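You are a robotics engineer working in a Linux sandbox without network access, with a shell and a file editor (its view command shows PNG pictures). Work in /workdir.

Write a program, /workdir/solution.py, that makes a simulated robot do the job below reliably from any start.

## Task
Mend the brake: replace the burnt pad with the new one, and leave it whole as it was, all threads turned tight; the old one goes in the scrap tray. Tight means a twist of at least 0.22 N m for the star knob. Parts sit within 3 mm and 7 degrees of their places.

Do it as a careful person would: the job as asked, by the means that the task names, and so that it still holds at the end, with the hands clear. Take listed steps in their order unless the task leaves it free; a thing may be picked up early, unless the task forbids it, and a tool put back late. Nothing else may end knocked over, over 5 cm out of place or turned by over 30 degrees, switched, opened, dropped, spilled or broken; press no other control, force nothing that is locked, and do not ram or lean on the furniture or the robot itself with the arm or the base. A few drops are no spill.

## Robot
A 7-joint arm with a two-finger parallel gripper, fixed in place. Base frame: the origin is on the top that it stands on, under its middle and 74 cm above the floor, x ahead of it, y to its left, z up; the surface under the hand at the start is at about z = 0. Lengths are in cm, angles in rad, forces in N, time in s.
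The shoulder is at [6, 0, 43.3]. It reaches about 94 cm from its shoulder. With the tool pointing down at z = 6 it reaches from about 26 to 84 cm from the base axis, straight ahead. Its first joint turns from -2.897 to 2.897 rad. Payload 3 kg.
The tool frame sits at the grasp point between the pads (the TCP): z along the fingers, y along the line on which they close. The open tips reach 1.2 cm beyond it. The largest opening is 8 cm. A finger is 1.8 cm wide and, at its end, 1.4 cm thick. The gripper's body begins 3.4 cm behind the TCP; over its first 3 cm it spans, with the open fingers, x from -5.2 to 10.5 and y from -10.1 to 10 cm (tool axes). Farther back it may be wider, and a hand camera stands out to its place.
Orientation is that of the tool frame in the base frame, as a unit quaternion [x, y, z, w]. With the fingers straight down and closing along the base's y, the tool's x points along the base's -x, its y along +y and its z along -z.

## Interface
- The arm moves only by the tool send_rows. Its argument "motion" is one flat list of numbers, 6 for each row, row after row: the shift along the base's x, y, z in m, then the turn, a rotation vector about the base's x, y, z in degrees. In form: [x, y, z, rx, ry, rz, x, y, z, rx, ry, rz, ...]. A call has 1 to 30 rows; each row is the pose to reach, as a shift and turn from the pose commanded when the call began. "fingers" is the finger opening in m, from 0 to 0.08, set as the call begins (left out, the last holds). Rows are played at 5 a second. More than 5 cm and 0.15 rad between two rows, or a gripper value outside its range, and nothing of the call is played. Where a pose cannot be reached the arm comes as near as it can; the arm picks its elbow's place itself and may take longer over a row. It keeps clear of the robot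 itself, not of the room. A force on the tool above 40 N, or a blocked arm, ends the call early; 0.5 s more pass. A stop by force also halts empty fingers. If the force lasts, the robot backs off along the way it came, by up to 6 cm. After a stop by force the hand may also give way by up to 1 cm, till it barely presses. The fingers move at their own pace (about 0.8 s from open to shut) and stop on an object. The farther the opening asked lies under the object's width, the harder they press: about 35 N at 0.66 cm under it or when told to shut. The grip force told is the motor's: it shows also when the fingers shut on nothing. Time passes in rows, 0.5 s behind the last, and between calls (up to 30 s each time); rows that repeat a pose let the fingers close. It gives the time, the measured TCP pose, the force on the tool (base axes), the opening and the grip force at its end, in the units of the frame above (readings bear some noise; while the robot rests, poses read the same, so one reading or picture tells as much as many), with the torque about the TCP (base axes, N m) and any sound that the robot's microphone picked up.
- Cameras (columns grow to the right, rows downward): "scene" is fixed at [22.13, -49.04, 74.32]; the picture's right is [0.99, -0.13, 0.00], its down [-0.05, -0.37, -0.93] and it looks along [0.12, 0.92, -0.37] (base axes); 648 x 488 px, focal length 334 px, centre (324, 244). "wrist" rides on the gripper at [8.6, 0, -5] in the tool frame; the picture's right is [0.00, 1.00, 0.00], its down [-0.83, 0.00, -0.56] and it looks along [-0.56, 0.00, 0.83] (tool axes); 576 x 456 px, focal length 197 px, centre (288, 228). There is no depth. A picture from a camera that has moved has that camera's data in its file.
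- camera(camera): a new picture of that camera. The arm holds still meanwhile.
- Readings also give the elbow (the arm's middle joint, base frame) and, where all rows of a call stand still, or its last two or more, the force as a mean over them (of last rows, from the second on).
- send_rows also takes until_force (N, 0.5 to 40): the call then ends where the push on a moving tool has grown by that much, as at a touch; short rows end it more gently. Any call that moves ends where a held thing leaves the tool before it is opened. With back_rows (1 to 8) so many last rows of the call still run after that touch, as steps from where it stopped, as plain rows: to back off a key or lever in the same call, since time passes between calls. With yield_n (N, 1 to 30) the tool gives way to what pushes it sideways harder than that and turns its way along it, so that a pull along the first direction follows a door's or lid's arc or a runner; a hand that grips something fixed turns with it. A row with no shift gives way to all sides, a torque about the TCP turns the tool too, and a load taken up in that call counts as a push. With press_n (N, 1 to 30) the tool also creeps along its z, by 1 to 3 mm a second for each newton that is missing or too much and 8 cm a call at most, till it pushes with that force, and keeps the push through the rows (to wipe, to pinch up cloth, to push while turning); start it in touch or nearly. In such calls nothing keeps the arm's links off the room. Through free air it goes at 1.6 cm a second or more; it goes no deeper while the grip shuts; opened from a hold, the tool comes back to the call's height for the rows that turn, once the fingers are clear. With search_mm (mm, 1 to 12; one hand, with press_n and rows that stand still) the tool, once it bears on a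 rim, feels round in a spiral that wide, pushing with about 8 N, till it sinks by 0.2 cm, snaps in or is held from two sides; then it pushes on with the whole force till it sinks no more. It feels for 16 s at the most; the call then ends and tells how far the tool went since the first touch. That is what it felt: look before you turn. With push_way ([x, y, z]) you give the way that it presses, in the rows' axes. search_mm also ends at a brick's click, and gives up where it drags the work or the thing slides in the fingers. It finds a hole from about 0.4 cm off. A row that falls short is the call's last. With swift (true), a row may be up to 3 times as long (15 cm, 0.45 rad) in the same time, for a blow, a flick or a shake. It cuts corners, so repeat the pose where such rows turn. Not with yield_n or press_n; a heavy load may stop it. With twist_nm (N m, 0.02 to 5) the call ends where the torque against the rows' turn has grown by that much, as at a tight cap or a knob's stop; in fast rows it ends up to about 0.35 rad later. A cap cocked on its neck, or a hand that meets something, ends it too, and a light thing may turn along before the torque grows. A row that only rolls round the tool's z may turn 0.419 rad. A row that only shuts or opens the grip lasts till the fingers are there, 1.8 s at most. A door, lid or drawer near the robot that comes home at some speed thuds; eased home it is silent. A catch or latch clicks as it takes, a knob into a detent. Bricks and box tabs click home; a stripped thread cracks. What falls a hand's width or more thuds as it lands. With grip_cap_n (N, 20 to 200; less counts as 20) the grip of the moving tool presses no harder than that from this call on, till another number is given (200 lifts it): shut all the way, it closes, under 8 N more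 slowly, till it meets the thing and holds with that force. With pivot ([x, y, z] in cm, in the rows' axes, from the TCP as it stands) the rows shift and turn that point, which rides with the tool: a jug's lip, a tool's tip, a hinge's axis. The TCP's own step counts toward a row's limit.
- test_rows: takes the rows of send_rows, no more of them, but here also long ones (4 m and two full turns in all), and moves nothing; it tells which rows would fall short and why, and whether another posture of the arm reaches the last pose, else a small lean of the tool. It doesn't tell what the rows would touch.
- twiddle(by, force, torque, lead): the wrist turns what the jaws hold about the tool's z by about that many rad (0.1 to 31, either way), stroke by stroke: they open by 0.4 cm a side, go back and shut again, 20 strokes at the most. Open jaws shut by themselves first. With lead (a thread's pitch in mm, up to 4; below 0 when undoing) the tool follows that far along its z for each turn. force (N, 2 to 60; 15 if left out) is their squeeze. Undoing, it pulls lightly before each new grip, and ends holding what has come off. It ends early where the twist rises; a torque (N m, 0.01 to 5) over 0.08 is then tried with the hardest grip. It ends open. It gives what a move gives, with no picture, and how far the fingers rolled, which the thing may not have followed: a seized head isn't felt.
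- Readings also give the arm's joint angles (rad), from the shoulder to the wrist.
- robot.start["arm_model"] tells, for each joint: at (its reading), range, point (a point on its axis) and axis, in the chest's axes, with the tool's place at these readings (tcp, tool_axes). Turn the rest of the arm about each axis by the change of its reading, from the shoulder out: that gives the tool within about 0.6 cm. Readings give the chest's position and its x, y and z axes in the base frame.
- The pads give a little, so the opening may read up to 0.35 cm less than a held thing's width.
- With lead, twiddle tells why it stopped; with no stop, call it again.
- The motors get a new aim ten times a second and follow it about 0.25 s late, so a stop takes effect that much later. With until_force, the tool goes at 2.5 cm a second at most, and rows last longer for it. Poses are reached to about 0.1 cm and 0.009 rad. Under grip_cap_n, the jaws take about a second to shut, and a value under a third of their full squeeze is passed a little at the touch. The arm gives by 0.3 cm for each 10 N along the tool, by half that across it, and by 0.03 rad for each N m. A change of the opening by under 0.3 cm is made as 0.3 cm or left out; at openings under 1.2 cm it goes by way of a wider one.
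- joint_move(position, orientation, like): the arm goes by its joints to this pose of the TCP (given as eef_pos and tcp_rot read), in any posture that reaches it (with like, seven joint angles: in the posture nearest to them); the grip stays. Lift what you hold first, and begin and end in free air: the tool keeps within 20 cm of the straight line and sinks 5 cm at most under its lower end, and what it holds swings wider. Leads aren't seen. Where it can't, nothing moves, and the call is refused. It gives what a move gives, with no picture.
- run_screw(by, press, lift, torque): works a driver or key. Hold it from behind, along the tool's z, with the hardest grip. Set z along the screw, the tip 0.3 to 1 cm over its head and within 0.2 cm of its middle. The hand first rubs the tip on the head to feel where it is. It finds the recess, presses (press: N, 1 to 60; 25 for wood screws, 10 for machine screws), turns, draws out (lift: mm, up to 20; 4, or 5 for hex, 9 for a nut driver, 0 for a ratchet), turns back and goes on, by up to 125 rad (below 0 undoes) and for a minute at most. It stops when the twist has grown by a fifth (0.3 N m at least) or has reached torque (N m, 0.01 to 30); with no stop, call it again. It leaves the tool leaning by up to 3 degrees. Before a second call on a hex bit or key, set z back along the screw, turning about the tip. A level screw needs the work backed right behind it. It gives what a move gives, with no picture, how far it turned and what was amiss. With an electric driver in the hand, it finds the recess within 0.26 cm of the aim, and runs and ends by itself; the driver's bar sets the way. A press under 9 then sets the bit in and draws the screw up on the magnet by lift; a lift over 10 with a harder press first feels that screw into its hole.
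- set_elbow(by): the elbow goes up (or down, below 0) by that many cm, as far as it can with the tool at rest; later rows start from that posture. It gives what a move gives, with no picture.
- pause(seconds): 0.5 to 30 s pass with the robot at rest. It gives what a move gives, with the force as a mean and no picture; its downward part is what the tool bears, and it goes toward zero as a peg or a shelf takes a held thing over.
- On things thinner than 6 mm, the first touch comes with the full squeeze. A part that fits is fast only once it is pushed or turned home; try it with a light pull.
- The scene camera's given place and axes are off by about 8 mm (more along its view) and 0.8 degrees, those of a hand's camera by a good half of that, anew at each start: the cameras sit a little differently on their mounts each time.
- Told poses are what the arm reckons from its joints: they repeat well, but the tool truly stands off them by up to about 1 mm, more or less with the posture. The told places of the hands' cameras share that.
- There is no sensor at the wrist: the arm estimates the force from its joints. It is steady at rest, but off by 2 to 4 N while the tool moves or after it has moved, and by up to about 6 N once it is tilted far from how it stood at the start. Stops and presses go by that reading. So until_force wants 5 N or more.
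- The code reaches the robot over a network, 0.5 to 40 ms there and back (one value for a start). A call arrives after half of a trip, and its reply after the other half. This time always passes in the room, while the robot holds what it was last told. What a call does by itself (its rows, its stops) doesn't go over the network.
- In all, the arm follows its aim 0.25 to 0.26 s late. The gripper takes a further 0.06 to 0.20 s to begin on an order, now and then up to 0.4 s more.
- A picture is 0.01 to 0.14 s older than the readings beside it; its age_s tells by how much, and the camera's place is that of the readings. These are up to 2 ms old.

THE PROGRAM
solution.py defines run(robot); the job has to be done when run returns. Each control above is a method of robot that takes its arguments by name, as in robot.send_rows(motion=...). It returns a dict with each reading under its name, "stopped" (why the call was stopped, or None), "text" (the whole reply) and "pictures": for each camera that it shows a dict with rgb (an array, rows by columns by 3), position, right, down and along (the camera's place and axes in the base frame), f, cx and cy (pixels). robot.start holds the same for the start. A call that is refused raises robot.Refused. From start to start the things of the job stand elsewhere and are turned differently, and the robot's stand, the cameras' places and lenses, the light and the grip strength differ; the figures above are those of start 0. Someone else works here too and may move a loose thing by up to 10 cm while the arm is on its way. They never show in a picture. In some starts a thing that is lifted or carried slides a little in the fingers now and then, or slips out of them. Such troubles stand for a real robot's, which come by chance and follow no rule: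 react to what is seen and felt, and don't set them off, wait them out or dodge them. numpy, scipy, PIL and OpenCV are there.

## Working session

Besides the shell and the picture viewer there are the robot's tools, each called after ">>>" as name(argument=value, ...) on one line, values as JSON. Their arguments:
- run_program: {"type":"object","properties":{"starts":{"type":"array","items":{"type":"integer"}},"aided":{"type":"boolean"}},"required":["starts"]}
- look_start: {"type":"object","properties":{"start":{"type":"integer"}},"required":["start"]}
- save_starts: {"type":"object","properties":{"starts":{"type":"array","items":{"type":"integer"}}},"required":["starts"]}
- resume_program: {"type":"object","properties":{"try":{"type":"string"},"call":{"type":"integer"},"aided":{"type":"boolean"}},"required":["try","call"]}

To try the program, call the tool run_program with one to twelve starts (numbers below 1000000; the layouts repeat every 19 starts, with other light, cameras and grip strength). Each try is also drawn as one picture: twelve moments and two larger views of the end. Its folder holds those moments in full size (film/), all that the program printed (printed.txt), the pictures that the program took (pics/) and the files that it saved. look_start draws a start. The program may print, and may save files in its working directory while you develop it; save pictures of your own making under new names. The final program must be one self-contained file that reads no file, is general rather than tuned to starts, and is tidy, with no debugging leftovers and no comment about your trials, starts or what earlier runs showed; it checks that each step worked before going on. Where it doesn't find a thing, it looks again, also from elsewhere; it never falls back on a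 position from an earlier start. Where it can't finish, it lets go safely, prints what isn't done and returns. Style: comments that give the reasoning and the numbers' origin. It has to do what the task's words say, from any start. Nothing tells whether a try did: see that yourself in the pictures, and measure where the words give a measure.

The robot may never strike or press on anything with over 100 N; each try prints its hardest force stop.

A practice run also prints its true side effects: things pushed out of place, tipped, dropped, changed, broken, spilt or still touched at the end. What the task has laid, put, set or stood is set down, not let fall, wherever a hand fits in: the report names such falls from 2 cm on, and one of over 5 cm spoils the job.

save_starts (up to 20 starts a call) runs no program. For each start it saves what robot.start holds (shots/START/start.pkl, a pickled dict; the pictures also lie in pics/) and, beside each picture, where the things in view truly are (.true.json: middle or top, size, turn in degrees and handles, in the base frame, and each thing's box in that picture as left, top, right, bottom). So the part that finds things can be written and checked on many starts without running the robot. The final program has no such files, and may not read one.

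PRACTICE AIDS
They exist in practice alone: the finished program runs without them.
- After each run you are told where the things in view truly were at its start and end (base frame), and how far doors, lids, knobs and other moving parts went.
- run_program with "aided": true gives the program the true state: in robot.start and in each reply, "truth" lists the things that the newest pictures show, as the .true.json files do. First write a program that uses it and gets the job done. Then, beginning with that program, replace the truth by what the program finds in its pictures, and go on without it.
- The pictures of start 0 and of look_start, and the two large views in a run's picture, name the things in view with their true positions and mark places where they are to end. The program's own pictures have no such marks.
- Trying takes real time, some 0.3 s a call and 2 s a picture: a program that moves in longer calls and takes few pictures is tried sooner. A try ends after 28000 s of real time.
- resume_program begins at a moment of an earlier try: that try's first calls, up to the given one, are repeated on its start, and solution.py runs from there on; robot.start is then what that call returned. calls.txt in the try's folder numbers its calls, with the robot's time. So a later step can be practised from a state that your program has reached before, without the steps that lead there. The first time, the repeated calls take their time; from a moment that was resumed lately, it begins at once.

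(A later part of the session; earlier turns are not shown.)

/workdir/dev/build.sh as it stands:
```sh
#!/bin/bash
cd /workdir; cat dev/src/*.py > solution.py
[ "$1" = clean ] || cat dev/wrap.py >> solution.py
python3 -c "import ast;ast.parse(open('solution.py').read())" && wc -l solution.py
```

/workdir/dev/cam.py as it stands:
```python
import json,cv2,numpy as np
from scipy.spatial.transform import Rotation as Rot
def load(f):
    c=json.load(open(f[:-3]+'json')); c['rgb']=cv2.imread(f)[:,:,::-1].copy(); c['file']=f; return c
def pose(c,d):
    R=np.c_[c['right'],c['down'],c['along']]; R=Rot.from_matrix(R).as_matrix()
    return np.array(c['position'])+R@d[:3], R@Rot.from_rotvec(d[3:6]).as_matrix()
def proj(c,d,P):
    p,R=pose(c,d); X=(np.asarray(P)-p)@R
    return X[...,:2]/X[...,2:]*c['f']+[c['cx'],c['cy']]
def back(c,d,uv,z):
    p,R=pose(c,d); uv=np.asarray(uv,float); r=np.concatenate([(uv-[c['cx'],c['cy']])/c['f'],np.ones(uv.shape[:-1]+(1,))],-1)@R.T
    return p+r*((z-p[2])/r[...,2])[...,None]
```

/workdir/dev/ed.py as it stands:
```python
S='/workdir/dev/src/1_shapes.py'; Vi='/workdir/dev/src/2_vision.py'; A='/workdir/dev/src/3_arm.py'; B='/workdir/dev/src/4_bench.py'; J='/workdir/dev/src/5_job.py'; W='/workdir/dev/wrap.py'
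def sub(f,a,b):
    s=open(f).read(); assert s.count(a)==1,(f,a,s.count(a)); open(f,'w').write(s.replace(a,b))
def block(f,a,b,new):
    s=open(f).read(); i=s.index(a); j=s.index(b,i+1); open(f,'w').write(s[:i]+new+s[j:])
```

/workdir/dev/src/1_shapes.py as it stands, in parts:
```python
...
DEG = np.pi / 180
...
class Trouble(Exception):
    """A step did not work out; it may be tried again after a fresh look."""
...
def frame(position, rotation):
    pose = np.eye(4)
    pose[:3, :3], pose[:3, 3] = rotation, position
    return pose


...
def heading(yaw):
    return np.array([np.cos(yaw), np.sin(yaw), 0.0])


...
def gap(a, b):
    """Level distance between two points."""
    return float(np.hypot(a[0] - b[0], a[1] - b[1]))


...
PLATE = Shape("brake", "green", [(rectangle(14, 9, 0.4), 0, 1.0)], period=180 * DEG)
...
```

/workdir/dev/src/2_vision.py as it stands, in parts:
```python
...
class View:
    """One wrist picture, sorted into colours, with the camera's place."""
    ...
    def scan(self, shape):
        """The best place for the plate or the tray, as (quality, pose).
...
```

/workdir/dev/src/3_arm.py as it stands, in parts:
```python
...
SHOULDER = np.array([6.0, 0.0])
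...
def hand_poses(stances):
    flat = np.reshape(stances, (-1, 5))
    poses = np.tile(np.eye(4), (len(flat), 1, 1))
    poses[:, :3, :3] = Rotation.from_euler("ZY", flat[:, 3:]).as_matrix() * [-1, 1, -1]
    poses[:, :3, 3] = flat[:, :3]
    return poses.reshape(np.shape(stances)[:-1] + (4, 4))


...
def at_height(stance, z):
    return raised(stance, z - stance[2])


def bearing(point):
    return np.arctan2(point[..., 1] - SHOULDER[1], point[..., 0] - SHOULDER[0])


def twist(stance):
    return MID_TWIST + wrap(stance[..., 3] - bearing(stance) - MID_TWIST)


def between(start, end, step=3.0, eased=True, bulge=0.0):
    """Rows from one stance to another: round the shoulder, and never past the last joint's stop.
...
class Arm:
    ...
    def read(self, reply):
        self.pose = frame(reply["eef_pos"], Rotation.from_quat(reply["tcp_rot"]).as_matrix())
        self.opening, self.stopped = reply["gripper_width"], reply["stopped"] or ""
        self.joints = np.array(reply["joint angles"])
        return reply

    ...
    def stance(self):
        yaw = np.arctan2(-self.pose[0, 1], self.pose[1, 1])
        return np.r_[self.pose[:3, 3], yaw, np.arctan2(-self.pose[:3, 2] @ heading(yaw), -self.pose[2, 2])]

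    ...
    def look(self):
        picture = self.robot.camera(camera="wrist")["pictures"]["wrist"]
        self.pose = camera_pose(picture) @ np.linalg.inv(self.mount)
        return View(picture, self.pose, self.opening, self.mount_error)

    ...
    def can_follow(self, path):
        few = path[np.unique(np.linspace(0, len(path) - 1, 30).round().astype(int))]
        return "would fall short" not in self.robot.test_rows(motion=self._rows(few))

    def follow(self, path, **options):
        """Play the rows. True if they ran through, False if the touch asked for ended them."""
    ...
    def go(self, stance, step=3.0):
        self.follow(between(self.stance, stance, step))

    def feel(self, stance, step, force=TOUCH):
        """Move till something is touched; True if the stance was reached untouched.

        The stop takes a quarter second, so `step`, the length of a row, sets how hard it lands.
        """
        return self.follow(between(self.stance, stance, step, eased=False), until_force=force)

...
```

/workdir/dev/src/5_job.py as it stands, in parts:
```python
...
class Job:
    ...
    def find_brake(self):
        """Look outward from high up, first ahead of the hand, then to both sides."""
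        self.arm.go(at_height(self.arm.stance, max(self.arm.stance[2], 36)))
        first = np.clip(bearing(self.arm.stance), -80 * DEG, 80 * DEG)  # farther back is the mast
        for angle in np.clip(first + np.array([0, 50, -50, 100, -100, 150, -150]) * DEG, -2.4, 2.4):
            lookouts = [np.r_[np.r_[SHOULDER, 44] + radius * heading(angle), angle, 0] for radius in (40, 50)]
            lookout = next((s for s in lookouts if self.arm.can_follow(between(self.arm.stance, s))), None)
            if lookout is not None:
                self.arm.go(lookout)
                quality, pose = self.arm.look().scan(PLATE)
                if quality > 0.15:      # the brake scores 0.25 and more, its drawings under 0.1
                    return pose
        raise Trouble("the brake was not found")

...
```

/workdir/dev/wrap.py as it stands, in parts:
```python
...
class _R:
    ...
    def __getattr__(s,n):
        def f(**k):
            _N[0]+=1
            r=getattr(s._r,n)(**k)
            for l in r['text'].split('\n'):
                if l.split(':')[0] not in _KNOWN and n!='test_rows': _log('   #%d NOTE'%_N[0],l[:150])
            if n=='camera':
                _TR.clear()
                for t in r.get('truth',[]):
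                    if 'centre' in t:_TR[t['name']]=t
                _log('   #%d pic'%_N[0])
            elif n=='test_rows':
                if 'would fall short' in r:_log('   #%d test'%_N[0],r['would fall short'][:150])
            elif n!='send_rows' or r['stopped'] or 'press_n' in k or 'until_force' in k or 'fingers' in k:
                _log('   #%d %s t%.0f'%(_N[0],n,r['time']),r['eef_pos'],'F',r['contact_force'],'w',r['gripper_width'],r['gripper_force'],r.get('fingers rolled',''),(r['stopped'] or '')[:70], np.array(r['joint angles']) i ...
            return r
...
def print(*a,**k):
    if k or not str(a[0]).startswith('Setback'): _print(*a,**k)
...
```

```bash
cd /workdir; grep -c "out of reach" runs/040_*/log.txt; grep -h -B2 -A2 "out of reach" runs/040_start39/log.txt | cut -c1-160 | head -40; grep -h "strokes" runs/040_start39/log.txt
```

```text
runs/040_start39/log.txt:12
runs/040_start40/log.txt:19
runs/040_start41/log.txt:9
runs/040_start49/log.txt:15
runs/040_start50/log.txt:13
runs/040_start51/log.txt:7
runs/040_start52/log.txt:7
runs/040_start53/log.txt:7
runs/040_start54/log.txt:0
runs/040_start55/log.txt:11
runs/040_start56/log.txt:6
runs/040_start57/log.txt:13
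   #4 NOTE taken
   #4 pic
   #5 NOTE out of reach, approached as far as the arm can: row 1
   #5 set_elbow t7 [12.94, 39.41, 44.0] F [-0.9, -1.6, -1.1] w 7.99 0.1   [ 1.1  -0.48  0.28  2.51  0.14  1.1  -0.11]
   choose [25.1  43.42 40.37] tw-84 yaw-18 p30 cost 0.00 (best 0.00) via z44
--
   #15 NOTE taken
   #15 pic
   #16 NOTE out of reach, approached as far as the arm can: row 1
   #16 set_elbow t21 [20.56, 45.57, 32.06] F [1.5, -0.3, -2.1] w 7.99 0.0   [ 0.9  -0.05  0.36  2.44  0.03  0.75 -0.02]
   choose [15.58 46.62 40.37] tw84 yaw162 p30 cost 0.00 (best 0.00) via z40
   #21 NOTE taken
   #21 pic
   #22 NOTE out of reach, approached as far as the arm can: row 1
   #22 set_elbow t28 [15.64, 46.6, 40.41] F [0.4, 0.2, 0.4] w 7.99 0.0   [ 1.11 -0.11  0.42  2.28 -0.5   1.16 -1.06]
   choose [19.92 44.51 32.04] tw165 yaw-123 p0 cost 0.02 (best 0.02) via z40
--
   #48 send_rows t267 [20.49, 44.97, 15.29] F [0.6, -0.4, -1.4] w 4.72 27.0   
   #49 send_rows t269 [20.49, 44.97, 15.29] F [0.7, -0.4, -1.4] w 4.72 26.8   [ 0.55  0.46  0.61  2.43 -0.69  0.41 -0.74]
   #52 NOTE out of reach, approached as far as the arm can: row 1
   #52 set_elbow t274 [20.47, 45.01, 17.78] F [0.1, 0.0, -2.4] w 4.72 26.7   [ 0.78  0.32  0.43  2.48 -0.34  0.39 -0.54]
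   #53 NOTE taken
   #53 pic
park
   #54 NOTE out of reach, approached as far as the arm can: row 1
   #54 set_elbow t276 [20.47, 45.02, 17.79] F [0.2, 0.0, -2.4] w 4.72 26.9   [ 0.78  0.32  0.43  2.48 -0.34  0.39 -0.54]
   choose [ 6.53 46.94  2.  ] tw28 yaw117 p-0 cost 0.92 (best 0.92) via z18
--
   #76 send_rows t311 [20.34, 45.16, 16.08] F [0.6, 0.6, -2.4] w 2.34 27.0   
park
   #77 NOTE out of reach, approached as far as the arm can: row 1
   #77 set_elbow t313 [20.33, 45.17, 16.07] F [0.6, 0.7, -2.3] w 2.34 26.8   [ 1.2   0.6   0.28  2.03 -0.77  1.31 -0.31]
   choose [39.95 33.31  2.1 ] tw88 yaw133 p48 cost 1.23 (best 1.23) via z18
--
   #99 send_rows t351 [20.23, 45.26, 15.46] F [-0.6, 0.5, -4.0] w 3.09 26.9   
park
   #100 NOTE out of reach, approached as far as the arm can: row 1
   #100 set_elbow t352 [20.23, 45.26, 15.46] F [-0.7, 0.6, -4.2] w 3.09 27.0   [ 1.18  0.63  0.3   2.02 -0.78  1.32 -0.29]
   choose [14.01 60.98  1.55] tw80 yaw162 p48 cost 1.87 (best 1.87) via z17
--
   #44 NOTE strokes: 6
   #45 NOTE strokes: 5
   #46 NOTE strokes: 7
   #46 twiddle t262 [20.44, 45.01, 14.31] F [1.0, -1.5, -0.8] w 7.13 0.1 -10.437 it turns too hard, or the strokes slip, at about 0.79 N m [ 0.58  0.48  0.58  2.42 -0.72  0.4  -0.72]
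   #314 NOTE strokes: 6
   #315 NOTE strokes: 6
   #316 NOTE strokes: 4
```

>>> save_starts(starts=[54])

```text
shots/54: start.pkl, pics/000_scene.true.json, pics/000_wrist.true.json
```

View /workdir/runs/040_start54/film/00_0s.png

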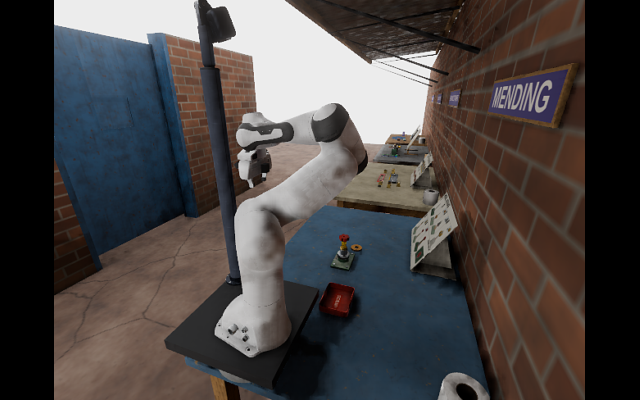

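```bash
cd /workdir; cat > /tmp/e.py <<'E'
exec(open('/workdir/dev/ed.py').read())
block(J,'''        self.arm.go(at_height(self.arm.stance, max(self.arm.stance[2], 36)))
        first =''','''        raise Trouble("the brake was not found")''','''        self.arm.try_rows(at_height(self.arm.stance, max(self.arm.stance[2], 36)))
        first = np.clip(bearing(self.arm.stance), -80 * DEG, 80 * DEG)  # farther back is the mast
        for angle in np.clip(first + np.array([0, 50, -50, 100, -100, 150, -150]) * DEG, -2.4, 2.4):
            lookout = np.r_[np.r_[SHOULDER, 44] + 40 * heading(angle), angle, 0]
            if self.arm.try_joints(lookout) or self.arm.try_rows(lookout):
                quality, pose = self.arm.look().scan(PLATE)
                if quality > 0.15:      # the brake scores 0.25 and more, its drawings under 0.1
                    return pose
''')
sub(A,'''    def feel(self, stance''','''    def try_rows(self, stance):
        path = between(self.stance, stance)
        return self.can_follow(path) and self.follow(path)

    def try_joints(self, stance):
        """Swing through free air into the elbow-up posture, which rows cannot always get back to."""
        pose = hand_poses(stance)
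        try:
            self.read(self.robot.joint_move(
                position=pose[:3, 3].tolist(), orientation=Rotation.from_matrix(pose[:3, :3]).as_quat().tolist(),
                like=[float(bearing(stance)), -0.45, 0, 2.5, 0, 1.1, float(-twist(stance))]))
        except self.robot.Refused:
            return False
        return not self.stopped

    def feel(self, stance''')
sub(W,"if l.split(':')[0] not in _KNOWN and","if l.split(':')[0] not in _KNOWN and not l.startswith(('taken','stopped','out of reach','strokes')) and")
sub(W,"n in('twiddle','set_elbow')","n in('twiddle','set_elbow','joint_move')")
E
python3 /tmp/e.py; dev/build.sh
```

```text
1731 solution.py
```

>>> save_starts(starts=[1000,1001,1002,1003,1004,1005,1006,1007,1008,1009,1010,1011,1012,1013,1014,1015,1016,1017,1018,1019])

```text
shots/1000: start.pkl, pics/000_scene.true.json, pics/000_wrist.true.json
shots/1001: start.pkl, pics/000_scene.true.json, pics/000_wrist.true.json
shots/1002: start.pkl, pics/000_scene.true.json, pics/000_wrist.true.json
shots/1003: start.pkl, pics/000_scene.true.json, pics/000_wrist.true.json
shots/1004: start.pkl, pics/000_scene.true.json, pics/000_wrist.true.json
shots/1005: start.pkl, pics/000_scene.true.json, pics/000_wrist.true.json
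shots/1006: start.pkl, pics/000_scene.true.json, pics/000_wrist.true.json
shots/1007: start.pkl, pics/000_scene.true.json, pics/000_wrist.true.json
shots/1008: start.pkl, pics/000_scene.true.json, pics/000_wrist.true.json
shots/1009: start.pkl, pics/000_scene.true.json, pics/000_wrist.true.json
shots/1010: start.pkl, pics/000_scene.true.json, pics/000_wrist.true.json
shots/1011: start.pkl, pics/000_scene.true.json, pics/000_wrist.true.json
shots/1012: start.pkl, pics/000_scene.true.json, pics/000_wrist.true.json
shots/1013: start.pkl, pics/000_scene.true.json, pics/000_wrist.true.json
shots/1014: start.pkl, pics/000_scene.true.json, pics/000_wrist.true.json
shots/1015: start.pkl, pics/000_scene.true.json, pics/000_wrist.true.json
shots/1016: start.pkl, pics/000_scene.true.json, pics/000_wrist.true.json
shots/1017: start.pkl, pics/000_scene.true.json, pics/000_wrist.true.json
shots/1018: start.pkl, pics/000_scene.true.json, pics/000_wrist.true.json
shots/1019: start.pkl, pics/000_scene.true.json, pics/000_wrist.true.json
```

>>> save_starts(starts=[1020,1021,1022,1023,1024,1025,1026,1027,1028,1029,1030,1031,1032,1033,1034,1035,1036,1037,1038,1039])

```text
shots/1020: start.pkl, pics/000_scene.true.json, pics/000_wrist.true.json
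shots/1021: start.pkl, pics/000_scene.true.json, pics/000_wrist.true.json
shots/1022: start.pkl, pics/000_scene.true.json, pics/000_wrist.true.json
shots/1023: start.pkl, pics/000_scene.true.json, pics/000_wrist.true.json
shots/1024: start.pkl, pics/000_scene.true.json, pics/000_wrist.true.json
shots/1025: start.pkl, pics/000_scene.true.json, pics/000_wrist.true.json
shots/1026: start.pkl, pics/000_scene.true.json, pics/000_wrist.true.json
shots/1027: start.pkl, pics/000_scene.true.json, pics/000_wrist.true.json
shots/1028: start.pkl, pics/000_scene.true.json, pics/000_wrist.true.json
shots/1029: start.pkl, pics/000_scene.true.json, pics/000_wrist.true.json
shots/1030: start.pkl, pics/000_scene.true.json, pics/000_wrist.true.json
shots/1031: start.pkl, pics/000_scene.true.json, pics/000_wrist.true.json
shots/1032: start.pkl, pics/000_scene.true.json, pics/000_wrist.true.json
shots/1033: start.pkl, pics/000_scene.true.json, pics/000_wrist.true.json
shots/1034: start.pkl, pics/000_scene.true.json, pics/000_wrist.true.json
shots/1035: start.pkl, pics/000_scene.true.json, pics/000_wrist.true.json
shots/1036: start.pkl, pics/000_scene.true.json, pics/000_wrist.true.json
shots/1037: start.pkl, pics/000_scene.true.json, pics/000_wrist.true.json
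shots/1038: start.pkl, pics/000_scene.true.json, pics/000_wrist.true.json
shots/1039: start.pkl, pics/000_scene.true.json, pics/000_wrist.true.json
```

>>> save_starts(starts=[1040,1041,1042,1043,1044,1045,1046,1047,1048,1049,1050,1051,1052,1053,1054,1055,1056,1057,1058,1059])

```text
shots/1040: start.pkl, pics/000_scene.true.json, pics/000_wrist.true.json
shots/1041: start.pkl, pics/000_scene.true.json, pics/000_wrist.true.json
shots/1042: start.pkl, pics/000_scene.true.json, pics/000_wrist.true.json
shots/1043: start.pkl, pics/000_scene.true.json, pics/000_wrist.true.json
shots/1044: start.pkl, pics/000_scene.true.json, pics/000_wrist.true.json
shots/1045: start.pkl, pics/000_scene.true.json, pics/000_wrist.true.json
shots/1046: start.pkl, pics/000_scene.true.json, pics/000_wrist.true.json
shots/1047: start.pkl, pics/000_scene.true.json, pics/000_wrist.true.json
shots/1048: start.pkl, pics/000_scene.true.json, pics/000_wrist.true.json
shots/1049: start.pkl, pics/000_scene.true.json, pics/000_wrist.true.json
shots/1050: start.pkl, pics/000_scene.true.json, pics/000_wrist.true.json
shots/1051: start.pkl, pics/000_scene.true.json, pics/000_wrist.true.json
shots/1052: start.pkl, pics/000_scene.true.json, pics/000_wrist.true.json
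shots/1053: start.pkl, pics/000_scene.true.json, pics/000_wrist.true.json
shots/1054: start.pkl, pics/000_scene.true.json, pics/000_wrist.true.json
shots/1055: start.pkl, pics/000_scene.true.json, pics/000_wrist.true.json
shots/1056: start.pkl, pics/000_scene.true.json, pics/000_wrist.true.json
shots/1057: start.pkl, pics/000_scene.true.json, pics/000_wrist.true.json
shots/1058: start.pkl, pics/000_scene.true.json, pics/000_wrist.true.json
shots/1059: start.pkl, pics/000_scene.true.json, pics/000_wrist.true.json
```

>>> save_starts(starts=[1060,1061,1062,1063,1064,1065,1066,1067,1068,1069,1070,1071,1072,1073,1074,1075,1076,1077,1078,1079])

```text
shots/1060: start.pkl, pics/000_scene.true.json, pics/000_wrist.true.json
shots/1061: start.pkl, pics/000_scene.true.json, pics/000_wrist.true.json
shots/1062: start.pkl, pics/000_scene.true.json, pics/000_wrist.true.json
shots/1063: start.pkl, pics/000_scene.true.json, pics/000_wrist.true.json
shots/1064: start.pkl, pics/000_scene.true.json, pics/000_wrist.true.json
shots/1065: start.pkl, pics/000_scene.true.json, pics/000_wrist.true.json
shots/1066: start.pkl, pics/000_scene.true.json, pics/000_wrist.true.json
shots/1067: start.pkl, pics/000_scene.true.json, pics/000_wrist.true.json
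shots/1068: start.pkl, pics/000_scene.true.json, pics/000_wrist.true.json
shots/1069: start.pkl, pics/000_scene.true.json, pics/000_wrist.true.json
shots/1070: start.pkl, pics/000_scene.true.json, pics/000_wrist.true.json
shots/1071: start.pkl, pics/000_scene.true.json, pics/000_wrist.true.json
shots/1072: start.pkl, pics/000_scene.true.json, pics/000_wrist.true.json
shots/1073: start.pkl, pics/000_scene.true.json, pics/000_wrist.true.json
shots/1074: start.pkl, pics/000_scene.true.json, pics/000_wrist.true.json
shots/1075: start.pkl, pics/000_scene.true.json, pics/000_wrist.true.json
shots/1076: start.pkl, pics/000_scene.true.json, pics/000_wrist.true.json
shots/1077: start.pkl, pics/000_scene.true.json, pics/000_wrist.true.json
shots/1078: start.pkl, pics/000_scene.true.json, pics/000_wrist.true.json
shots/1079: start.pkl, pics/000_scene.true.json, pics/000_wrist.true.json
```

```bash
cd /workdir; cat > dev/t26.py <<'E'
exec(open('/workdir/dev/t.py').read())
R=[]
for s in [54]+list(range(1000,1080)):
    st=pickle.load(open(f'/workdir/shots/{s}/start.pkl','rb'))
    p=np.array(st['eef_pos']); w=st['pictures']['wrist']; rgb=np.array(w['rgb'],float)
    v=View(w,frame(p,Rotation.from_quat(st['tcp_rot']).as_matrix()),8,np.zeros(6))
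    sm=cv2.GaussianBlur(v.rgb,(0,0),.6)+2; red,blue=(np.log(sm[...,k]/sm[...,1]) for k in (0,2)); b=(blue-red>0.3)&(sm.max(2)>50)&v.clear
    noise=np.std((rgb-cv2.medianBlur(np.uint8(rgb),3))[b]) if b.sum()>100 else 0
    R.append((s,s%19,bearing(p)/DEG,gap(p,SHOULDER),p[2],abs(st['joint angles'][2]),b.mean(),*([np.median(red[b]),np.median(blue[b]),np.median(sm.max(2)[b])] if b.sum()>100 else [0,0,0]),noise,w['f']))
R=np.array(R); np.set_printoptions(precision=2,suppress=True,linewidth=200)
print('s lay bear r z j3 bluefrac red blue light noise f')
for k,name in ((2,'bearing'),(5,'j3'),(7,'red'),(8,'blue'),(9,'light'),(10,'noise'),(11,'f')):
    Q=R[R[:,6]>0.05] if k>=7 else R
    o=np.argsort(Q[:,k]); print(name); print(Q[np.r_[o[:2],o[-3:]]])
E
python3 dev/t26.py
```

```text
s lay bear r z j3 bluefrac red blue light noise f
bearing
[[1013.      6.    -91.48   45.78   39.57    0.      0.32   -0.32    0.2   122.56    1.82  197.  ]
 [1032.      6.    -46.71   44.83   38.38    0.01    0.4    -0.23    0.16  147.17    1.05  197.  ]
 [1064.      0.    119.26   46.28   42.17    1.94    0.26   -0.32    0.23  123.23    2.09  197.  ]
 [1038.     12.    120.     52.32   38.95    1.73    0.28   -0.33    0.19  130.16    1.69  197.  ]
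 [  54.     16.    121.99   52.03   40.13    1.76    0.21   -0.31    0.2   130.74    1.19  197.  ]]
j3
[[1002.     14.    -16.22   41.11   42.12    0.      0.3    -0.32    0.19  136.72    1.07  197.  ]
 [1051.      6.    -45.08   45.77   36.21    0.      0.42   -0.21    0.17  150.8     1.55  197.  ]
 [1038.     12.    120.     52.32   38.95    1.73    0.28   -0.33    0.19  130.16    1.69  197.  ]
 [  54.     16.    121.99   52.03   40.13    1.76    0.21   -0.31    0.2   130.74    1.19  197.  ]
 [1064.      0.    119.26   46.28   42.17    1.94    0.26   -0.32    0.23  123.23    2.09  197.  ]]
red
[[1048.      3.     74.85   50.26   34.16    0.02    0.41   -0.45    0.32  113.65    2.28  197.  ]
 [1042.     16.     88.03   40.44   36.62    0.25    0.46   -0.44    0.29  133.59    1.89  197.  ]
 [1051.      6.    -45.08   45.77   36.21    0.      0.42   -0.21    0.17  150.8     1.55  197.  ]
 [1063.     18.    106.6    47.8    38.5     1.02    0.31   -0.21    0.18  138.24    1.27  197.  ]
 [1003.     15.     60.25   35.47   37.3     0.03    0.15   -0.19    0.16  124.03    1.41  197.  ]]
blue
[[1073.      9.     77.37   45.21   32.62    0.05    0.47   -0.23    0.15  124.36    1.17  197.  ]
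 [1005.     17.     77.53   46.82   31.91    0.04    0.28   -0.27    0.16  134.86    0.9   197.  ]
 [1042.     16.     88.03   40.44   36.62    0.25    0.46   -0.44    0.29  133.59    1.89  197.  ]
 [1046.      1.     70.01   38.12   42.25    0.02    0.4    -0.42    0.32  127.51    1.03  197.  ]
 [1048.      3.     74.85   50.26   34.16    0.02    0.41   -0.45    0.32  113.65    2.28  197.  ]]
light
[[1025.     18.     61.18   35.8    36.81    0.02    0.31   -0.24    0.18   82.95    1.07  197.  ]
 [1049.      4.     57.83   50.4    42.14    0.07    0.35   -0.43    0.25   89.12    1.08  197.  ]
 [1051.      6.    -45.08   45.77   36.21    0.      0.42   -0.21    0.17  150.8     1.55  197.  ]
 [1006.     18.     86.96   42.48   37.52    0.22    0.43   -0.23    0.16  153.36    0.96  197.  ]
 [1043.     17.     15.76   42.72   41.58    0.03    0.46   -0.25    0.19  165.85    0.99  197.  ]]
noise
[[1065.      1.     25.62   37.56   36.63    0.03    0.33   -0.31    0.25  103.48    0.72  197.  ]
 [1072.      8.     65.8    40.91   41.09    0.02    0.35   -0.36    0.22  105.42    0.73  197.  ]
 [1039.     13.     14.45   38.07   34.15    0.03    0.29   -0.36    0.25  144.99    2.27  197.  ]
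 [1048.      3.     74.85   50.26   34.16    0.02    0.41   -0.45    0.32  113.65    2.28  197.  ]
 [1017.     10.    116.74   50.9    39.4     0.36    0.22   -0.33    0.25  123.45    2.34  197.  ]]
f
[[  54.     16.    121.99   52.03   40.13    1.76    0.21   -0.31    0.2   130.74    1.19  197.  ]
 [1000.     12.     55.81   50.5    32.65    0.      0.41   -0.35    0.26  140.06    1.24  197.  ]
 [1077.     13.    -20.14   44.84   41.8     0.29    0.36   -0.34    0.23  134.78    1.45  197.  ]
 [1078.     14.     -4.83   42.51   36.35    0.01    0.35   -0.37    0.26  124.57    2.2   197.  ]
 [1079.     15.    112.71   48.67   32.61    0.55    0.38   -0.26    0.19  147.74    1.19  197.  ]]
```

>>> run_program(starts=[54,1064,1038,1048,1042,1003,1025,1049,1043,1017,1013,1063], aided=true)

```text
start 54: the program ran to its end; ended at 1104 s after 613 calls; force stops 0; side effects: brk knob on the floor; picture: runs/046_start54/film.png
truly, at the start (base frame, cm): new pad middle [19.2, 68.4, 0.5], turned -7.0 degrees; brake hub middle [15.5, 55.0, 5.6], turned -90.0 degrees; brass thrust ring middle [15.5, 55.0, 7.7], turned -90.0 degrees; yellow spring middle [15.5, 55.0, 9.8], turned -90.0 degrees; star knob middle [15.5, 55.0, 12.6], turned -90.0 degrees; burnt pad middle [15.5, 55.0, 3.4], turned -90.0 degrees; scrap tray top [20.0, 28.0, 0.3], turned 90.0 degrees
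truly, at the end (base frame, cm): new pad middle [15.5, 55.0, 3.5], turned 0.0 degrees; brake hub middle [15.5, 55.0, 5.6], turned -90.0 degrees; brass thrust ring middle [15.5, 55.0, 7.8], turned -86.0 degrees; yellow spring middle [15.5, 55.0, 9.8], turned -136.0 degrees; burnt pad middle [20.7, 28.1, 0.9], turned 137.0 degrees; scrap tray top [20.0, 28.0, 0.3], turned 90.0 degrees
Not done: the star knob is not fitted

start 1064: the program ran to its end; ended at 897 s after 328 calls; force stops 0; side effects: none; picture: runs/046_start1064/film.png
truly, at the start (base frame, cm): new pad middle [28.4, 62.7, 0.5], turned 165.0 degrees; brake hub middle [15.5, 55.0, 5.6], turned -90.0 degrees; brass thrust ring middle [15.5, 55.0, 7.7], turned -90.0 degrees; yellow spring middle [15.5, 55.0, 9.8], turned -90.0 degrees; star knob middle [15.5, 55.0, 12.6], turned -90.0 degrees; burnt pad middle [15.5, 55.0, 3.4], turned -90.0 degrees; scrap tray top [20.0, 28.0, 0.3], turned 90.0 degrees
truly, at the end (base frame, cm): brake hub middle [15.5, 55.0, 5.6], turned -90.0 degrees; yellow spring middle [15.4, 55.0, 9.8], turned -88.0 degrees; star knob middle [15.5, 55.0, 12.6], turned -158.0 degrees; burnt pad middle [20.4, 28.0, 0.9], turned 31.0 degrees; scrap tray top [20.0, 28.0, 0.3], turned 90.0 degrees; scrap tray middle [20.0, 28.0, 1.5], turned -90.0 degrees
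The brake is mended.

start 1038: the program ran to its end; ended at 930 s after 334 calls; force stops 0; side effects: none; picture: runs/046_start1038/film.png
truly, at the start (base frame, cm): new pad middle [29.9, 48.6, 0.5], turned 122.0 degrees; brake hub middle [10.5, 50.0, 5.6], turned -90.0 degrees; brass thrust ring middle [10.5, 50.0, 7.7], turned -90.0 degrees; yellow spring middle [10.5, 50.0, 9.8], turned -90.0 degrees; star knob middle [10.5, 50.0, 12.6], turned -90.0 degrees; burnt pad middle [10.5, 50.0, 3.4], turned -90.0 degrees; scrap tray top [15.0, 23.0, 0.3], turned 90.0 degrees
truly, at the end (base frame, cm): brake hub middle [10.5, 50.0, 5.6], turned -91.0 degrees; yellow spring middle [10.5, 50.1, 9.8], turned -90.0 degrees; star knob middle [10.5, 50.0, 12.6], turned -159.0 degrees; burnt pad middle [15.0, 26.0, 0.9], turned -149.0 degrees; scrap tray top [15.0, 23.0, 0.3], turned 90.0 degrees; scrap tray middle [15.0, 23.0, 1.5], turned -90.0 degrees
The brake is mended.

start 1048: the program ran to its end; ended at 925 s after 342 calls; force stops 0; side effects: none; picture: runs/046_start1048/film.png
truly, at the start (base frame, cm): new pad middle [27.9, 44.3, 0.5], turned 109.0 degrees; brake hub middle [10.5, 50.0, 5.6], turned -90.0 degrees; brass thrust ring middle [10.5, 50.0, 7.7], turned -90.0 degrees; yellow spring middle [10.5, 50.0, 9.8], turned -90.0 degrees; star knob middle [10.5, 50.0, 12.6], turned -90.0 degrees; burnt pad middle [10.5, 50.0, 3.4], turned -90.0 degrees; scrap tray top [15.0, 23.0, 0.3], turned 90.0 degrees; scrap tray middle [15.0, 23.0, 1.5], turned -90.0 degrees
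truly, at the end (base frame, cm): new pad middle [10.5, 50.0, 3.4], turned -90.0 degrees; brake hub middle [10.5, 50.0, 5.6], turned -90.0 degrees; brass thrust ring middle [10.5, 50.0, 7.7], turned -90.0 degrees; yellow spring middle [10.4, 50.0, 9.8], turned -90.0 degrees; star knob middle [10.5, 50.0, 12.6], turned -140.0 degrees; burnt pad middle [14.8, 26.0, 0.9], turned -120.0 degrees; scrap tray top [14.9, 23.0, 0.3], turned 90.0 degrees; leaflet middle [29.9, 85.1, 13.3], turned -91.0 degrees; scrap tray middle [14.9, 23.0, 1.5], turned -90.0 degrees
The brake is mended.

start 1042: the program ran to its end; ended at 951 s after 363 calls; force stops 0; side effects: none; picture: runs/046_start1042/film.png
truly, at the start (base frame, cm): new pad middle [19.2, 68.4, 0.5], turned -7.0 degrees; brake hub middle [15.5, 55.0, 5.6], turned -90.0 degrees; brass thrust ring middle [15.5, 55.0, 7.7], turned -90.0 degrees; yellow spring middle [15.5, 55.0, 9.8], turned -90.0 degrees; star knob middle [15.5, 55.0, 12.6], turned -90.0 degrees; burnt pad middle [15.5, 55.0, 3.4], turned -90.0 degrees; scrap tray top [20.0, 28.0, 0.3], turned 90.0 degrees; scrap tray middle [20.0, 28.0, 1.5], turned -90.0 degrees
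truly, at the end (base frame, cm): brake hub middle [15.5, 55.0, 5.6], turned -90.0 degrees; yellow spring middle [15.5, 54.9, 9.8], turned -90.0 degrees; star knob middle [15.5, 55.0, 12.6], turned -142.0 degrees; burnt pad middle [20.6, 28.1, 0.9], turned 122.0 degrees; scrap tray top [20.0, 28.0, 0.3], turned 90.0 degrees; scrap tray middle [20.0, 28.0, 1.5], turned -90.0 degrees
The brake is mended.

start 1003: the program ran to its end; ended at 1122 s after 499 calls; force stops 0; side effects: none; picture: runs/046_start1003/film.png
truly, at the start (base frame, cm): new pad middle [23.5, 52.3, 0.5], turned -3.0 degrees; brake hub middle [10.5, 55.0, 5.6], turned -90.0 degrees; brass thrust ring middle [10.5, 55.0, 7.7], turned -90.0 degrees; yellow spring middle [10.5, 55.0, 9.8], turned -90.0 degrees; star knob middle [10.5, 55.0, 12.6], turned -90.0 degrees; burnt pad middle [10.5, 55.0, 3.4], turned -90.0 degrees; scrap tray top [15.0, 28.0, 0.3], turned 90.0 degrees; scrap tray middle [15.0, 28.0, 1.5], turned -90.0 degrees
truly, at the end (base frame, cm): brake hub middle [10.5, 55.0, 5.6], turned -89.0 degrees; yellow spring middle [10.6, 55.0, 9.8], turned -36.0 degrees; star knob middle [10.5, 55.0, 12.6], turned 46.0 degrees; burnt pad middle [15.0, 28.0, 0.9], turned 15.0 degrees; scrap tray top [15.0, 28.0, 0.3], turned 90.0 degrees; scrap tray middle [15.0, 28.0, 1.5], turned -90.0 degrees; leaflet middle [40.0, 83.3, 13.3], turned -79.0 degrees
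The brake is mended.

start 1025: the program ran to its end; ended at 1198 s after 482 calls; force stops 0; side effects: none; picture: runs/046_start1025/film.png
truly, at the start (base frame, cm): new pad middle [27.2, 73.1, 0.5], turned -112.0 degrees; brake hub middle [15.5, 55.0, 5.6], turned -90.0 degrees; brass thrust ring middle [15.5, 55.0, 7.7], turned -90.0 degrees; yellow spring middle [15.5, 55.0, 9.8], turned -90.0 degrees; star knob middle [15.5, 55.0, 12.6], turned -90.0 degrees; burnt pad middle [15.5, 55.0, 3.4], turned -90.0 degrees; scrap tray top [20.0, 28.0, 0.3], turned 90.0 degrees; scrap tray middle [20.0, 28.0, 1.5], turned -90.0 degrees
truly, at the end (base frame, cm): new pad middle [15.5, 55.0, 3.4], turned -91.0 degrees; brake hub middle [15.5, 55.0, 5.6], turned 59.0 degrees; brass thrust ring middle [15.5, 55.0, 7.7], turned 119.0 degrees; yellow spring middle [15.5, 55.1, 9.8], turned -89.0 degrees; star knob middle [15.5, 55.0, 12.6], turned 150.0 degrees; burnt pad middle [20.4, 28.1, 0.9], turned 143.0 degrees; scrap tray top [20.0, 28.0, 0.3], turned 90.0 degrees; scrap tray middle [20.0, 28.0, 1.5], turned -90.0 degrees; leaflet middle [48.9, 78.9, 13.3], turned -84.0 degrees
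The brake is mended.

start 1049: the program ran to its end; ended at 906 s after 368 calls; force stops 0; side effects: none; picture: runs/046_start1049/film.png
truly, at the start (base frame, cm): new pad middle [24.0, 73.7, 0.5], turned -172.0 degrees; brake hub middle [20.5, 55.0, 5.6], turned -90.0 degrees; brass thrust ring middle [20.5, 55.0, 7.7], turned -90.0 degrees; yellow spring middle [20.5, 55.0, 9.8], turned -90.0 degrees; star knob middle [20.5, 55.0, 12.6], turned -90.0 degrees; burnt pad middle [20.5, 55.0, 3.4], turned -90.0 degrees; scrap tray top [25.0, 28.0, 0.3], turned 90.0 degrees; scrap tray middle [25.0, 28.0, 1.5], turned -90.0 degrees
truly, at the end (base frame, cm): brake hub middle [20.5, 55.0, 5.6], turned -90.0 degrees; yellow spring middle [20.5, 55.1, 9.8], turned -107.0 degrees; star knob middle [20.5, 55.0, 12.6], turned 92.0 degrees; burnt pad middle [24.7, 28.0, 0.9], turned 148.0 degrees; scrap tray top [25.0, 28.0, 0.3], turned 90.0 degrees; scrap tray middle [25.0, 28.0, 1.5], turned -90.0 degrees; leaflet middle [50.5, 83.8, 13.3], turned -79.0 degrees
The brake is mended.

start 1043: the program ran to its end; ended at 886 s after 333 calls; force stops 0; side effects: none; picture: runs/046_start1043/film.png
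truly, at the start (base frame, cm): new pad middle [68.9, 33.1, 0.5], turned -164.0 degrees; brake hub middle [39.2, 24.4, 5.6], turned -135.0 degrees; brass thrust ring middle [39.2, 24.4, 7.7], turned -135.0 degrees; yellow spring middle [39.2, 24.4, 9.8], turned -135.0 degrees; star knob middle [39.2, 24.4, 12.6], turned -135.0 degrees; burnt pad middle [39.2, 24.4, 3.4], turned -135.0 degrees; scrap tray top [23.3, 2.1, 0.3], turned 45.0 degrees
truly, at the end (base frame, cm): new pad middle [39.2, 24.4, 3.4], turned 135.0 degrees; brake hub middle [39.2, 24.4, 5.6], turned -134.0 degrees; brass thrust ring middle [39.3, 24.4, 7.7], turned -135.0 degrees; yellow spring middle [39.3, 24.4, 9.8], turned -136.0 degrees; star knob middle [39.2, 24.4, 12.6], turned -12.0 degrees; burnt pad middle [23.9, 1.7, 0.9], turned 103.0 degrees; scrap tray top [23.3, 2.1, 0.3], turned 45.0 degrees; scrap tray middle [23.3, 2.1, 1.5], turned -135.0 degrees
The brake is mended.

start 1017: the program ran to its end; ended at 889 s after 358 calls; force stops 0; side effects: none; picture: runs/046_start1017/film.png
truly, at the start (base frame, cm): new pad middle [18.5, 71.7, 0.5], turned 33.0 degrees; brake hub middle [20.5, 50.0, 5.6], turned -90.0 degrees; brass thrust ring middle [20.5, 50.0, 7.7], turned -90.0 degrees; yellow spring middle [20.5, 50.0, 9.8], turned -90.0 degrees; star knob middle [20.5, 50.0, 12.6], turned -90.0 degrees; burnt pad middle [20.5, 50.0, 3.4], turned -90.0 degrees; scrap tray top [25.0, 23.0, 0.3], turned 90.0 degrees
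truly, at the end (base frame, cm): brake hub middle [20.5, 50.0, 5.6], turned -90.0 degrees; brass thrust ring middle [20.5, 50.0, 7.7], turned -105.0 degrees; star knob middle [20.5, 50.0, 12.6], turned 87.0 degrees; burnt pad middle [25.0, 23.0, 0.9], turned 86.0 degrees; scrap tray top [25.0, 23.0, 0.3], turned 90.0 degrees; leaflet middle [51.4, 65.9, 13.3], turned -81.0 degrees; scrap tray middle [25.0, 23.0, 1.5], turned -90.0 degrees
The brake is mended.

start 1013: the program ran to its end; ended at 937 s after 358 calls; force stops 0; side effects: none; picture: runs/046_start1013/film.png
truly, at the start (base frame, cm): new pad middle [27.1, -46.0, 0.5], turned -83.0 degrees; brake hub middle [31.5, -39.2, 5.6], turned 135.0 degrees; brass thrust ring middle [31.5, -39.2, 7.7], turned 135.0 degrees; yellow spring middle [31.5, -39.2, 9.8], turned 135.0 degrees; star knob middle [31.5, -39.2, 12.6], turned 135.0 degrees; burnt pad middle [31.5, -39.2, 3.4], turned 135.0 degrees; scrap tray top [9.2, -23.3, 0.3], turned -45.0 degrees; leaflet middle [17.4, -75.0, 13.3], turned 137.0 degrees
truly, at the end (base frame, cm): brake hub middle [31.5, -39.3, 5.6], turned 61.0 degrees; star knob middle [31.5, -39.2, 12.6], turned 74.0 degrees; burnt pad middle [8.7, -24.0, 0.9], turned -13.0 degrees; scrap tray top [9.2, -23.4, 0.3], turned -45.0 degrees; scrap tray middle [9.2, -23.4, 1.5], turned 135.0 degrees; leaflet middle [17.4, -75.0, 13.3], turned 137.0 degrees
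The brake is mended.

start 1063: the program ran to its end; ended at 876 s after 328 calls; force stops 0; side effects: none; picture: runs/046_start1063/film.png
truly, at the start (base frame, cm): new pad middle [27.2, 73.1, 0.5], turned -112.0 degrees; brake hub middle [15.5, 55.0, 5.6], turned -90.0 degrees; brass thrust ring middle [15.5, 55.0, 7.7], turned -90.0 degrees; yellow spring middle [15.5, 55.0, 9.8], turned -90.0 degrees; star knob middle [15.5, 55.0, 12.6], turned -90.0 degrees; burnt pad middle [15.5, 55.0, 3.4], turned -90.0 degrees; scrap tray top [20.0, 28.0, 0.3], turned 90.0 degrees
truly, at the end (base frame, cm): brake hub middle [15.5, 55.0, 5.6], turned -90.0 degrees; yellow spring middle [15.5, 55.0, 9.8], turned -90.0 degrees; star knob middle [15.5, 55.0, 12.6], turned -147.0 degrees; burnt pad middle [20.8, 28.1, 0.9], turned 150.0 degrees; scrap tray top [20.0, 28.0, 0.3], turned 90.0 degrees; scrap tray middle [20.0, 28.0, 1.5], turned -90.0 degrees; leaflet middle [48.9, 78.9, 13.3], turned -84.0 degrees
The brake is mended.
```

```bash
cd /workdir; ls; ls runs | tail -30; wc -l dev/src/*; grep -e TROUBLE -e NOTE runs/046_*/log.txt | cut -c1-220
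```

```text
dev
ov.py
pics
runs
shots
solution.py
start0
038_start44
038_start45
038_start46
038_start47
038_start48
039_start39
040_start39
040_start40
040_start41
040_start49
040_start50
040_start51
040_start52
040_start53
040_start54
040_start55
040_start56
040_start57
046_start1003
046_start1013
046_start1017
046_start1025
046_start1038
046_start1042
046_start1043
046_start1048
046_start1049
046_start1063
046_start1064
046_start54
  135 dev/src/1_shapes.py
  323 dev/src/2_vision.py
  221 dev/src/3_arm.py
  142 dev/src/4_bench.py
  831 dev/src/5_job.py
 1652 total
runs/046_start1003/log.txt:TROUBLE stopped in row 16: the held thing left the tool; the commanded pose is now the measured one (last support 0.95)
runs/046_start1003/log.txt:TROUBLE stopped in row 16: the held thing left the tool; the commanded pose is now the measured one (last support 0.17)
runs/046_start1003/log.txt:TROUBLE the burnt pad is not where it was (last support 0.31)
runs/046_start1003/log.txt:   #282 NOTE heard: thud
runs/046_start1003/log.txt:TROUBLE stopped in row 7: the held thing left the tool; the commanded pose is now the measured one (last support 0.56)
runs/046_start1003/log.txt:   #367 NOTE heard: thud, thud
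runs/046_start1003/log.txt:TROUBLE stopped in row 6: the held thing left the tool; the commanded pose is now the measured one (last support 0.99)
runs/046_start1017/log.txt:TROUBLE the star knob is not where it was (last support 0.00)
runs/046_start1025/log.txt:TROUBLE stopped in row 6: the held thing left the tool; the commanded pose is now the measured one (last support 0.76)
runs/046_start1025/log.txt:TROUBLE stopped in row 10: the held thing left the tool; the commanded pose is now the measured one (last support 0.59)
runs/046_start1025/log.txt:TROUBLE the arm fell short of its goal (last support 0.81)
runs/046_start1025/log.txt:TROUBLE stopped in row 12: the held thing left the tool; the commanded pose is now the measured one (last support 1.00)
runs/046_start1025/log.txt:TROUBLE the hub landed on something (last support 0.60)
runs/046_start1042/log.txt:TROUBLE stopped in row 5: the held thing left the tool; the commanded pose is now the measured one (last support 0.80)
runs/046_start1049/log.txt:   #248 NOTE heard: thud
runs/046_start1049/log.txt:TROUBLE stopped in row 8: the held thing left the tool; the commanded pose is now the measured one (last support 0.93)
runs/046_start54/log.txt:TROUBLE stopped in row 4: the held thing left the tool; the commanded pose is now the measured one (last support 0.95)
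runs/046_start54/log.txt:TROUBLE stopped in row 5: the held thing left the tool; the commanded pose is now the measured one (last support 0.57)
runs/046_start54/log.txt:   #349 NOTE heard: thud
runs/046_start54/log.txt:TROUBLE stopped in row 9: the held thing left the tool; the commanded pose is now the measured one (last support 0.60)
runs/046_start54/log.txt:TROUBLE stopped in row 3: the held thing left the tool; the commanded pose is now the measured one (last support 0.85)
runs/046_start54/log.txt:   #381 NOTE heard: thud
runs/046_start54/log.txt:TROUBLE the star knob was not found (last support 0.31)
runs/046_start54/log.txt:TROUBLE the star knob was not found (last support 0.31)
runs/046_start54/log.txt:   #519 NOTE stops so far: 1
runs/046_start54/log.txt:TROUBLE stopped in row 10: the arm was blocked (arm near the robot's body); the commanded pose is now the measured one (last support 0.31)
runs/046_start54/log.txt:   #520 NOTE stops so far: 1
runs/046_start54/log.txt:   #523 NOTE stops so far: 1
runs/046_start54/log.txt:   #525 NOTE stops so far: 1
runs/046_start54/log.txt:   #528 NOTE stops so far: 1
runs/046_start54/log.txt:   #530 NOTE stops so far: 1
runs/046_start54/log.txt:   #533 NOTE stops so far: 1
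runs/046_start54/log.txt:   #535 NOTE stops so far: 1
runs/046_start54/log.txt:   #538 NOTE stops so far: 1
runs/046_start54/log.txt:   #540 NOTE stops so far: 1
runs/046_start54/log.txt:   #543 NOTE stops so far: 1
runs/046_start54/log.txt:   #544 NOTE stops so far: 1
runs/046_start54/log.txt:   #546 NOTE stops so far: 1
runs/046_start54/log.txt:   #549 NOTE stops so far: 1
runs/046_start54/log.txt:   #550 NOTE stops so far: 1
runs/046_start54/log.txt:   #552 NOTE stops so far: 1
runs/046_start54/log.txt:   #555 NOTE stops so far: 1
runs/046_start54/log.txt:TROUBLE the star knob was not found (last support 0.28)
runs/046_start54/log.txt:   #557 NOTE stops so far: 1
runs/046_start54/log.txt:   #558 NOTE stops so far: 1
runs/046_start54/log.txt:   #559 NOTE stops so far: 1
runs/046_start54/log.txt:   #560 NOTE stops so far: 1
runs/046_start54/log.txt:   #561 NOTE stops so far: 1
runs/046_start54/log.txt:   #564 NOTE stops so far: 1
runs/046_start54/log.txt:   #568 NOTE stops so far: 1
runs/046_start54/log.txt:   #570 NOTE stops so far: 1
runs/046_start54/log.txt:   #573 NOTE stops so far: 1
runs/046_start54/log.txt:   #575 NOTE stops so far: 1
runs/046_start54/log.txt:   #580 NOTE stops so far: 1
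runs/046_start54/log.txt:   #582 NOTE stops so far: 1
runs/046_start54/log.txt:   #587 NOTE stops so far: 1
runs/046_start54/log.txt:   #589 NOTE stops so far: 1
runs/046_start54/log.txt:   #592 NOTE stops so far: 1
runs/046_start54/log.txt:   #594 NOTE stops so far: 1
runs/046_start54/log.txt:   #597 NOTE stops so far: 1
runs/046_start54/log.txt:   #598 NOTE stops so far: 1
runs/046_start54/log.txt:   #600 NOTE stops so far: 1
runs/046_start54/log.txt:   #603 NOTE stops so far: 1
runs/046_start54/log.txt:   #605 NOTE stops so far: 1
runs/046_start54/log.txt:   #608 NOTE stops so far: 1
runs/046_start54/log.txt:TROUBLE the star knob was not found (last support 0.52)
runs/046_start54/log.txt:   #610 NOTE stops so far: 1
runs/046_start54/log.txt:   #611 NOTE stops so far: 1
runs/046_start54/log.txt:   #612 NOTE stops so far: 1
runs/046_start54/log.txt:   #613 NOTE stops so far: 1
```

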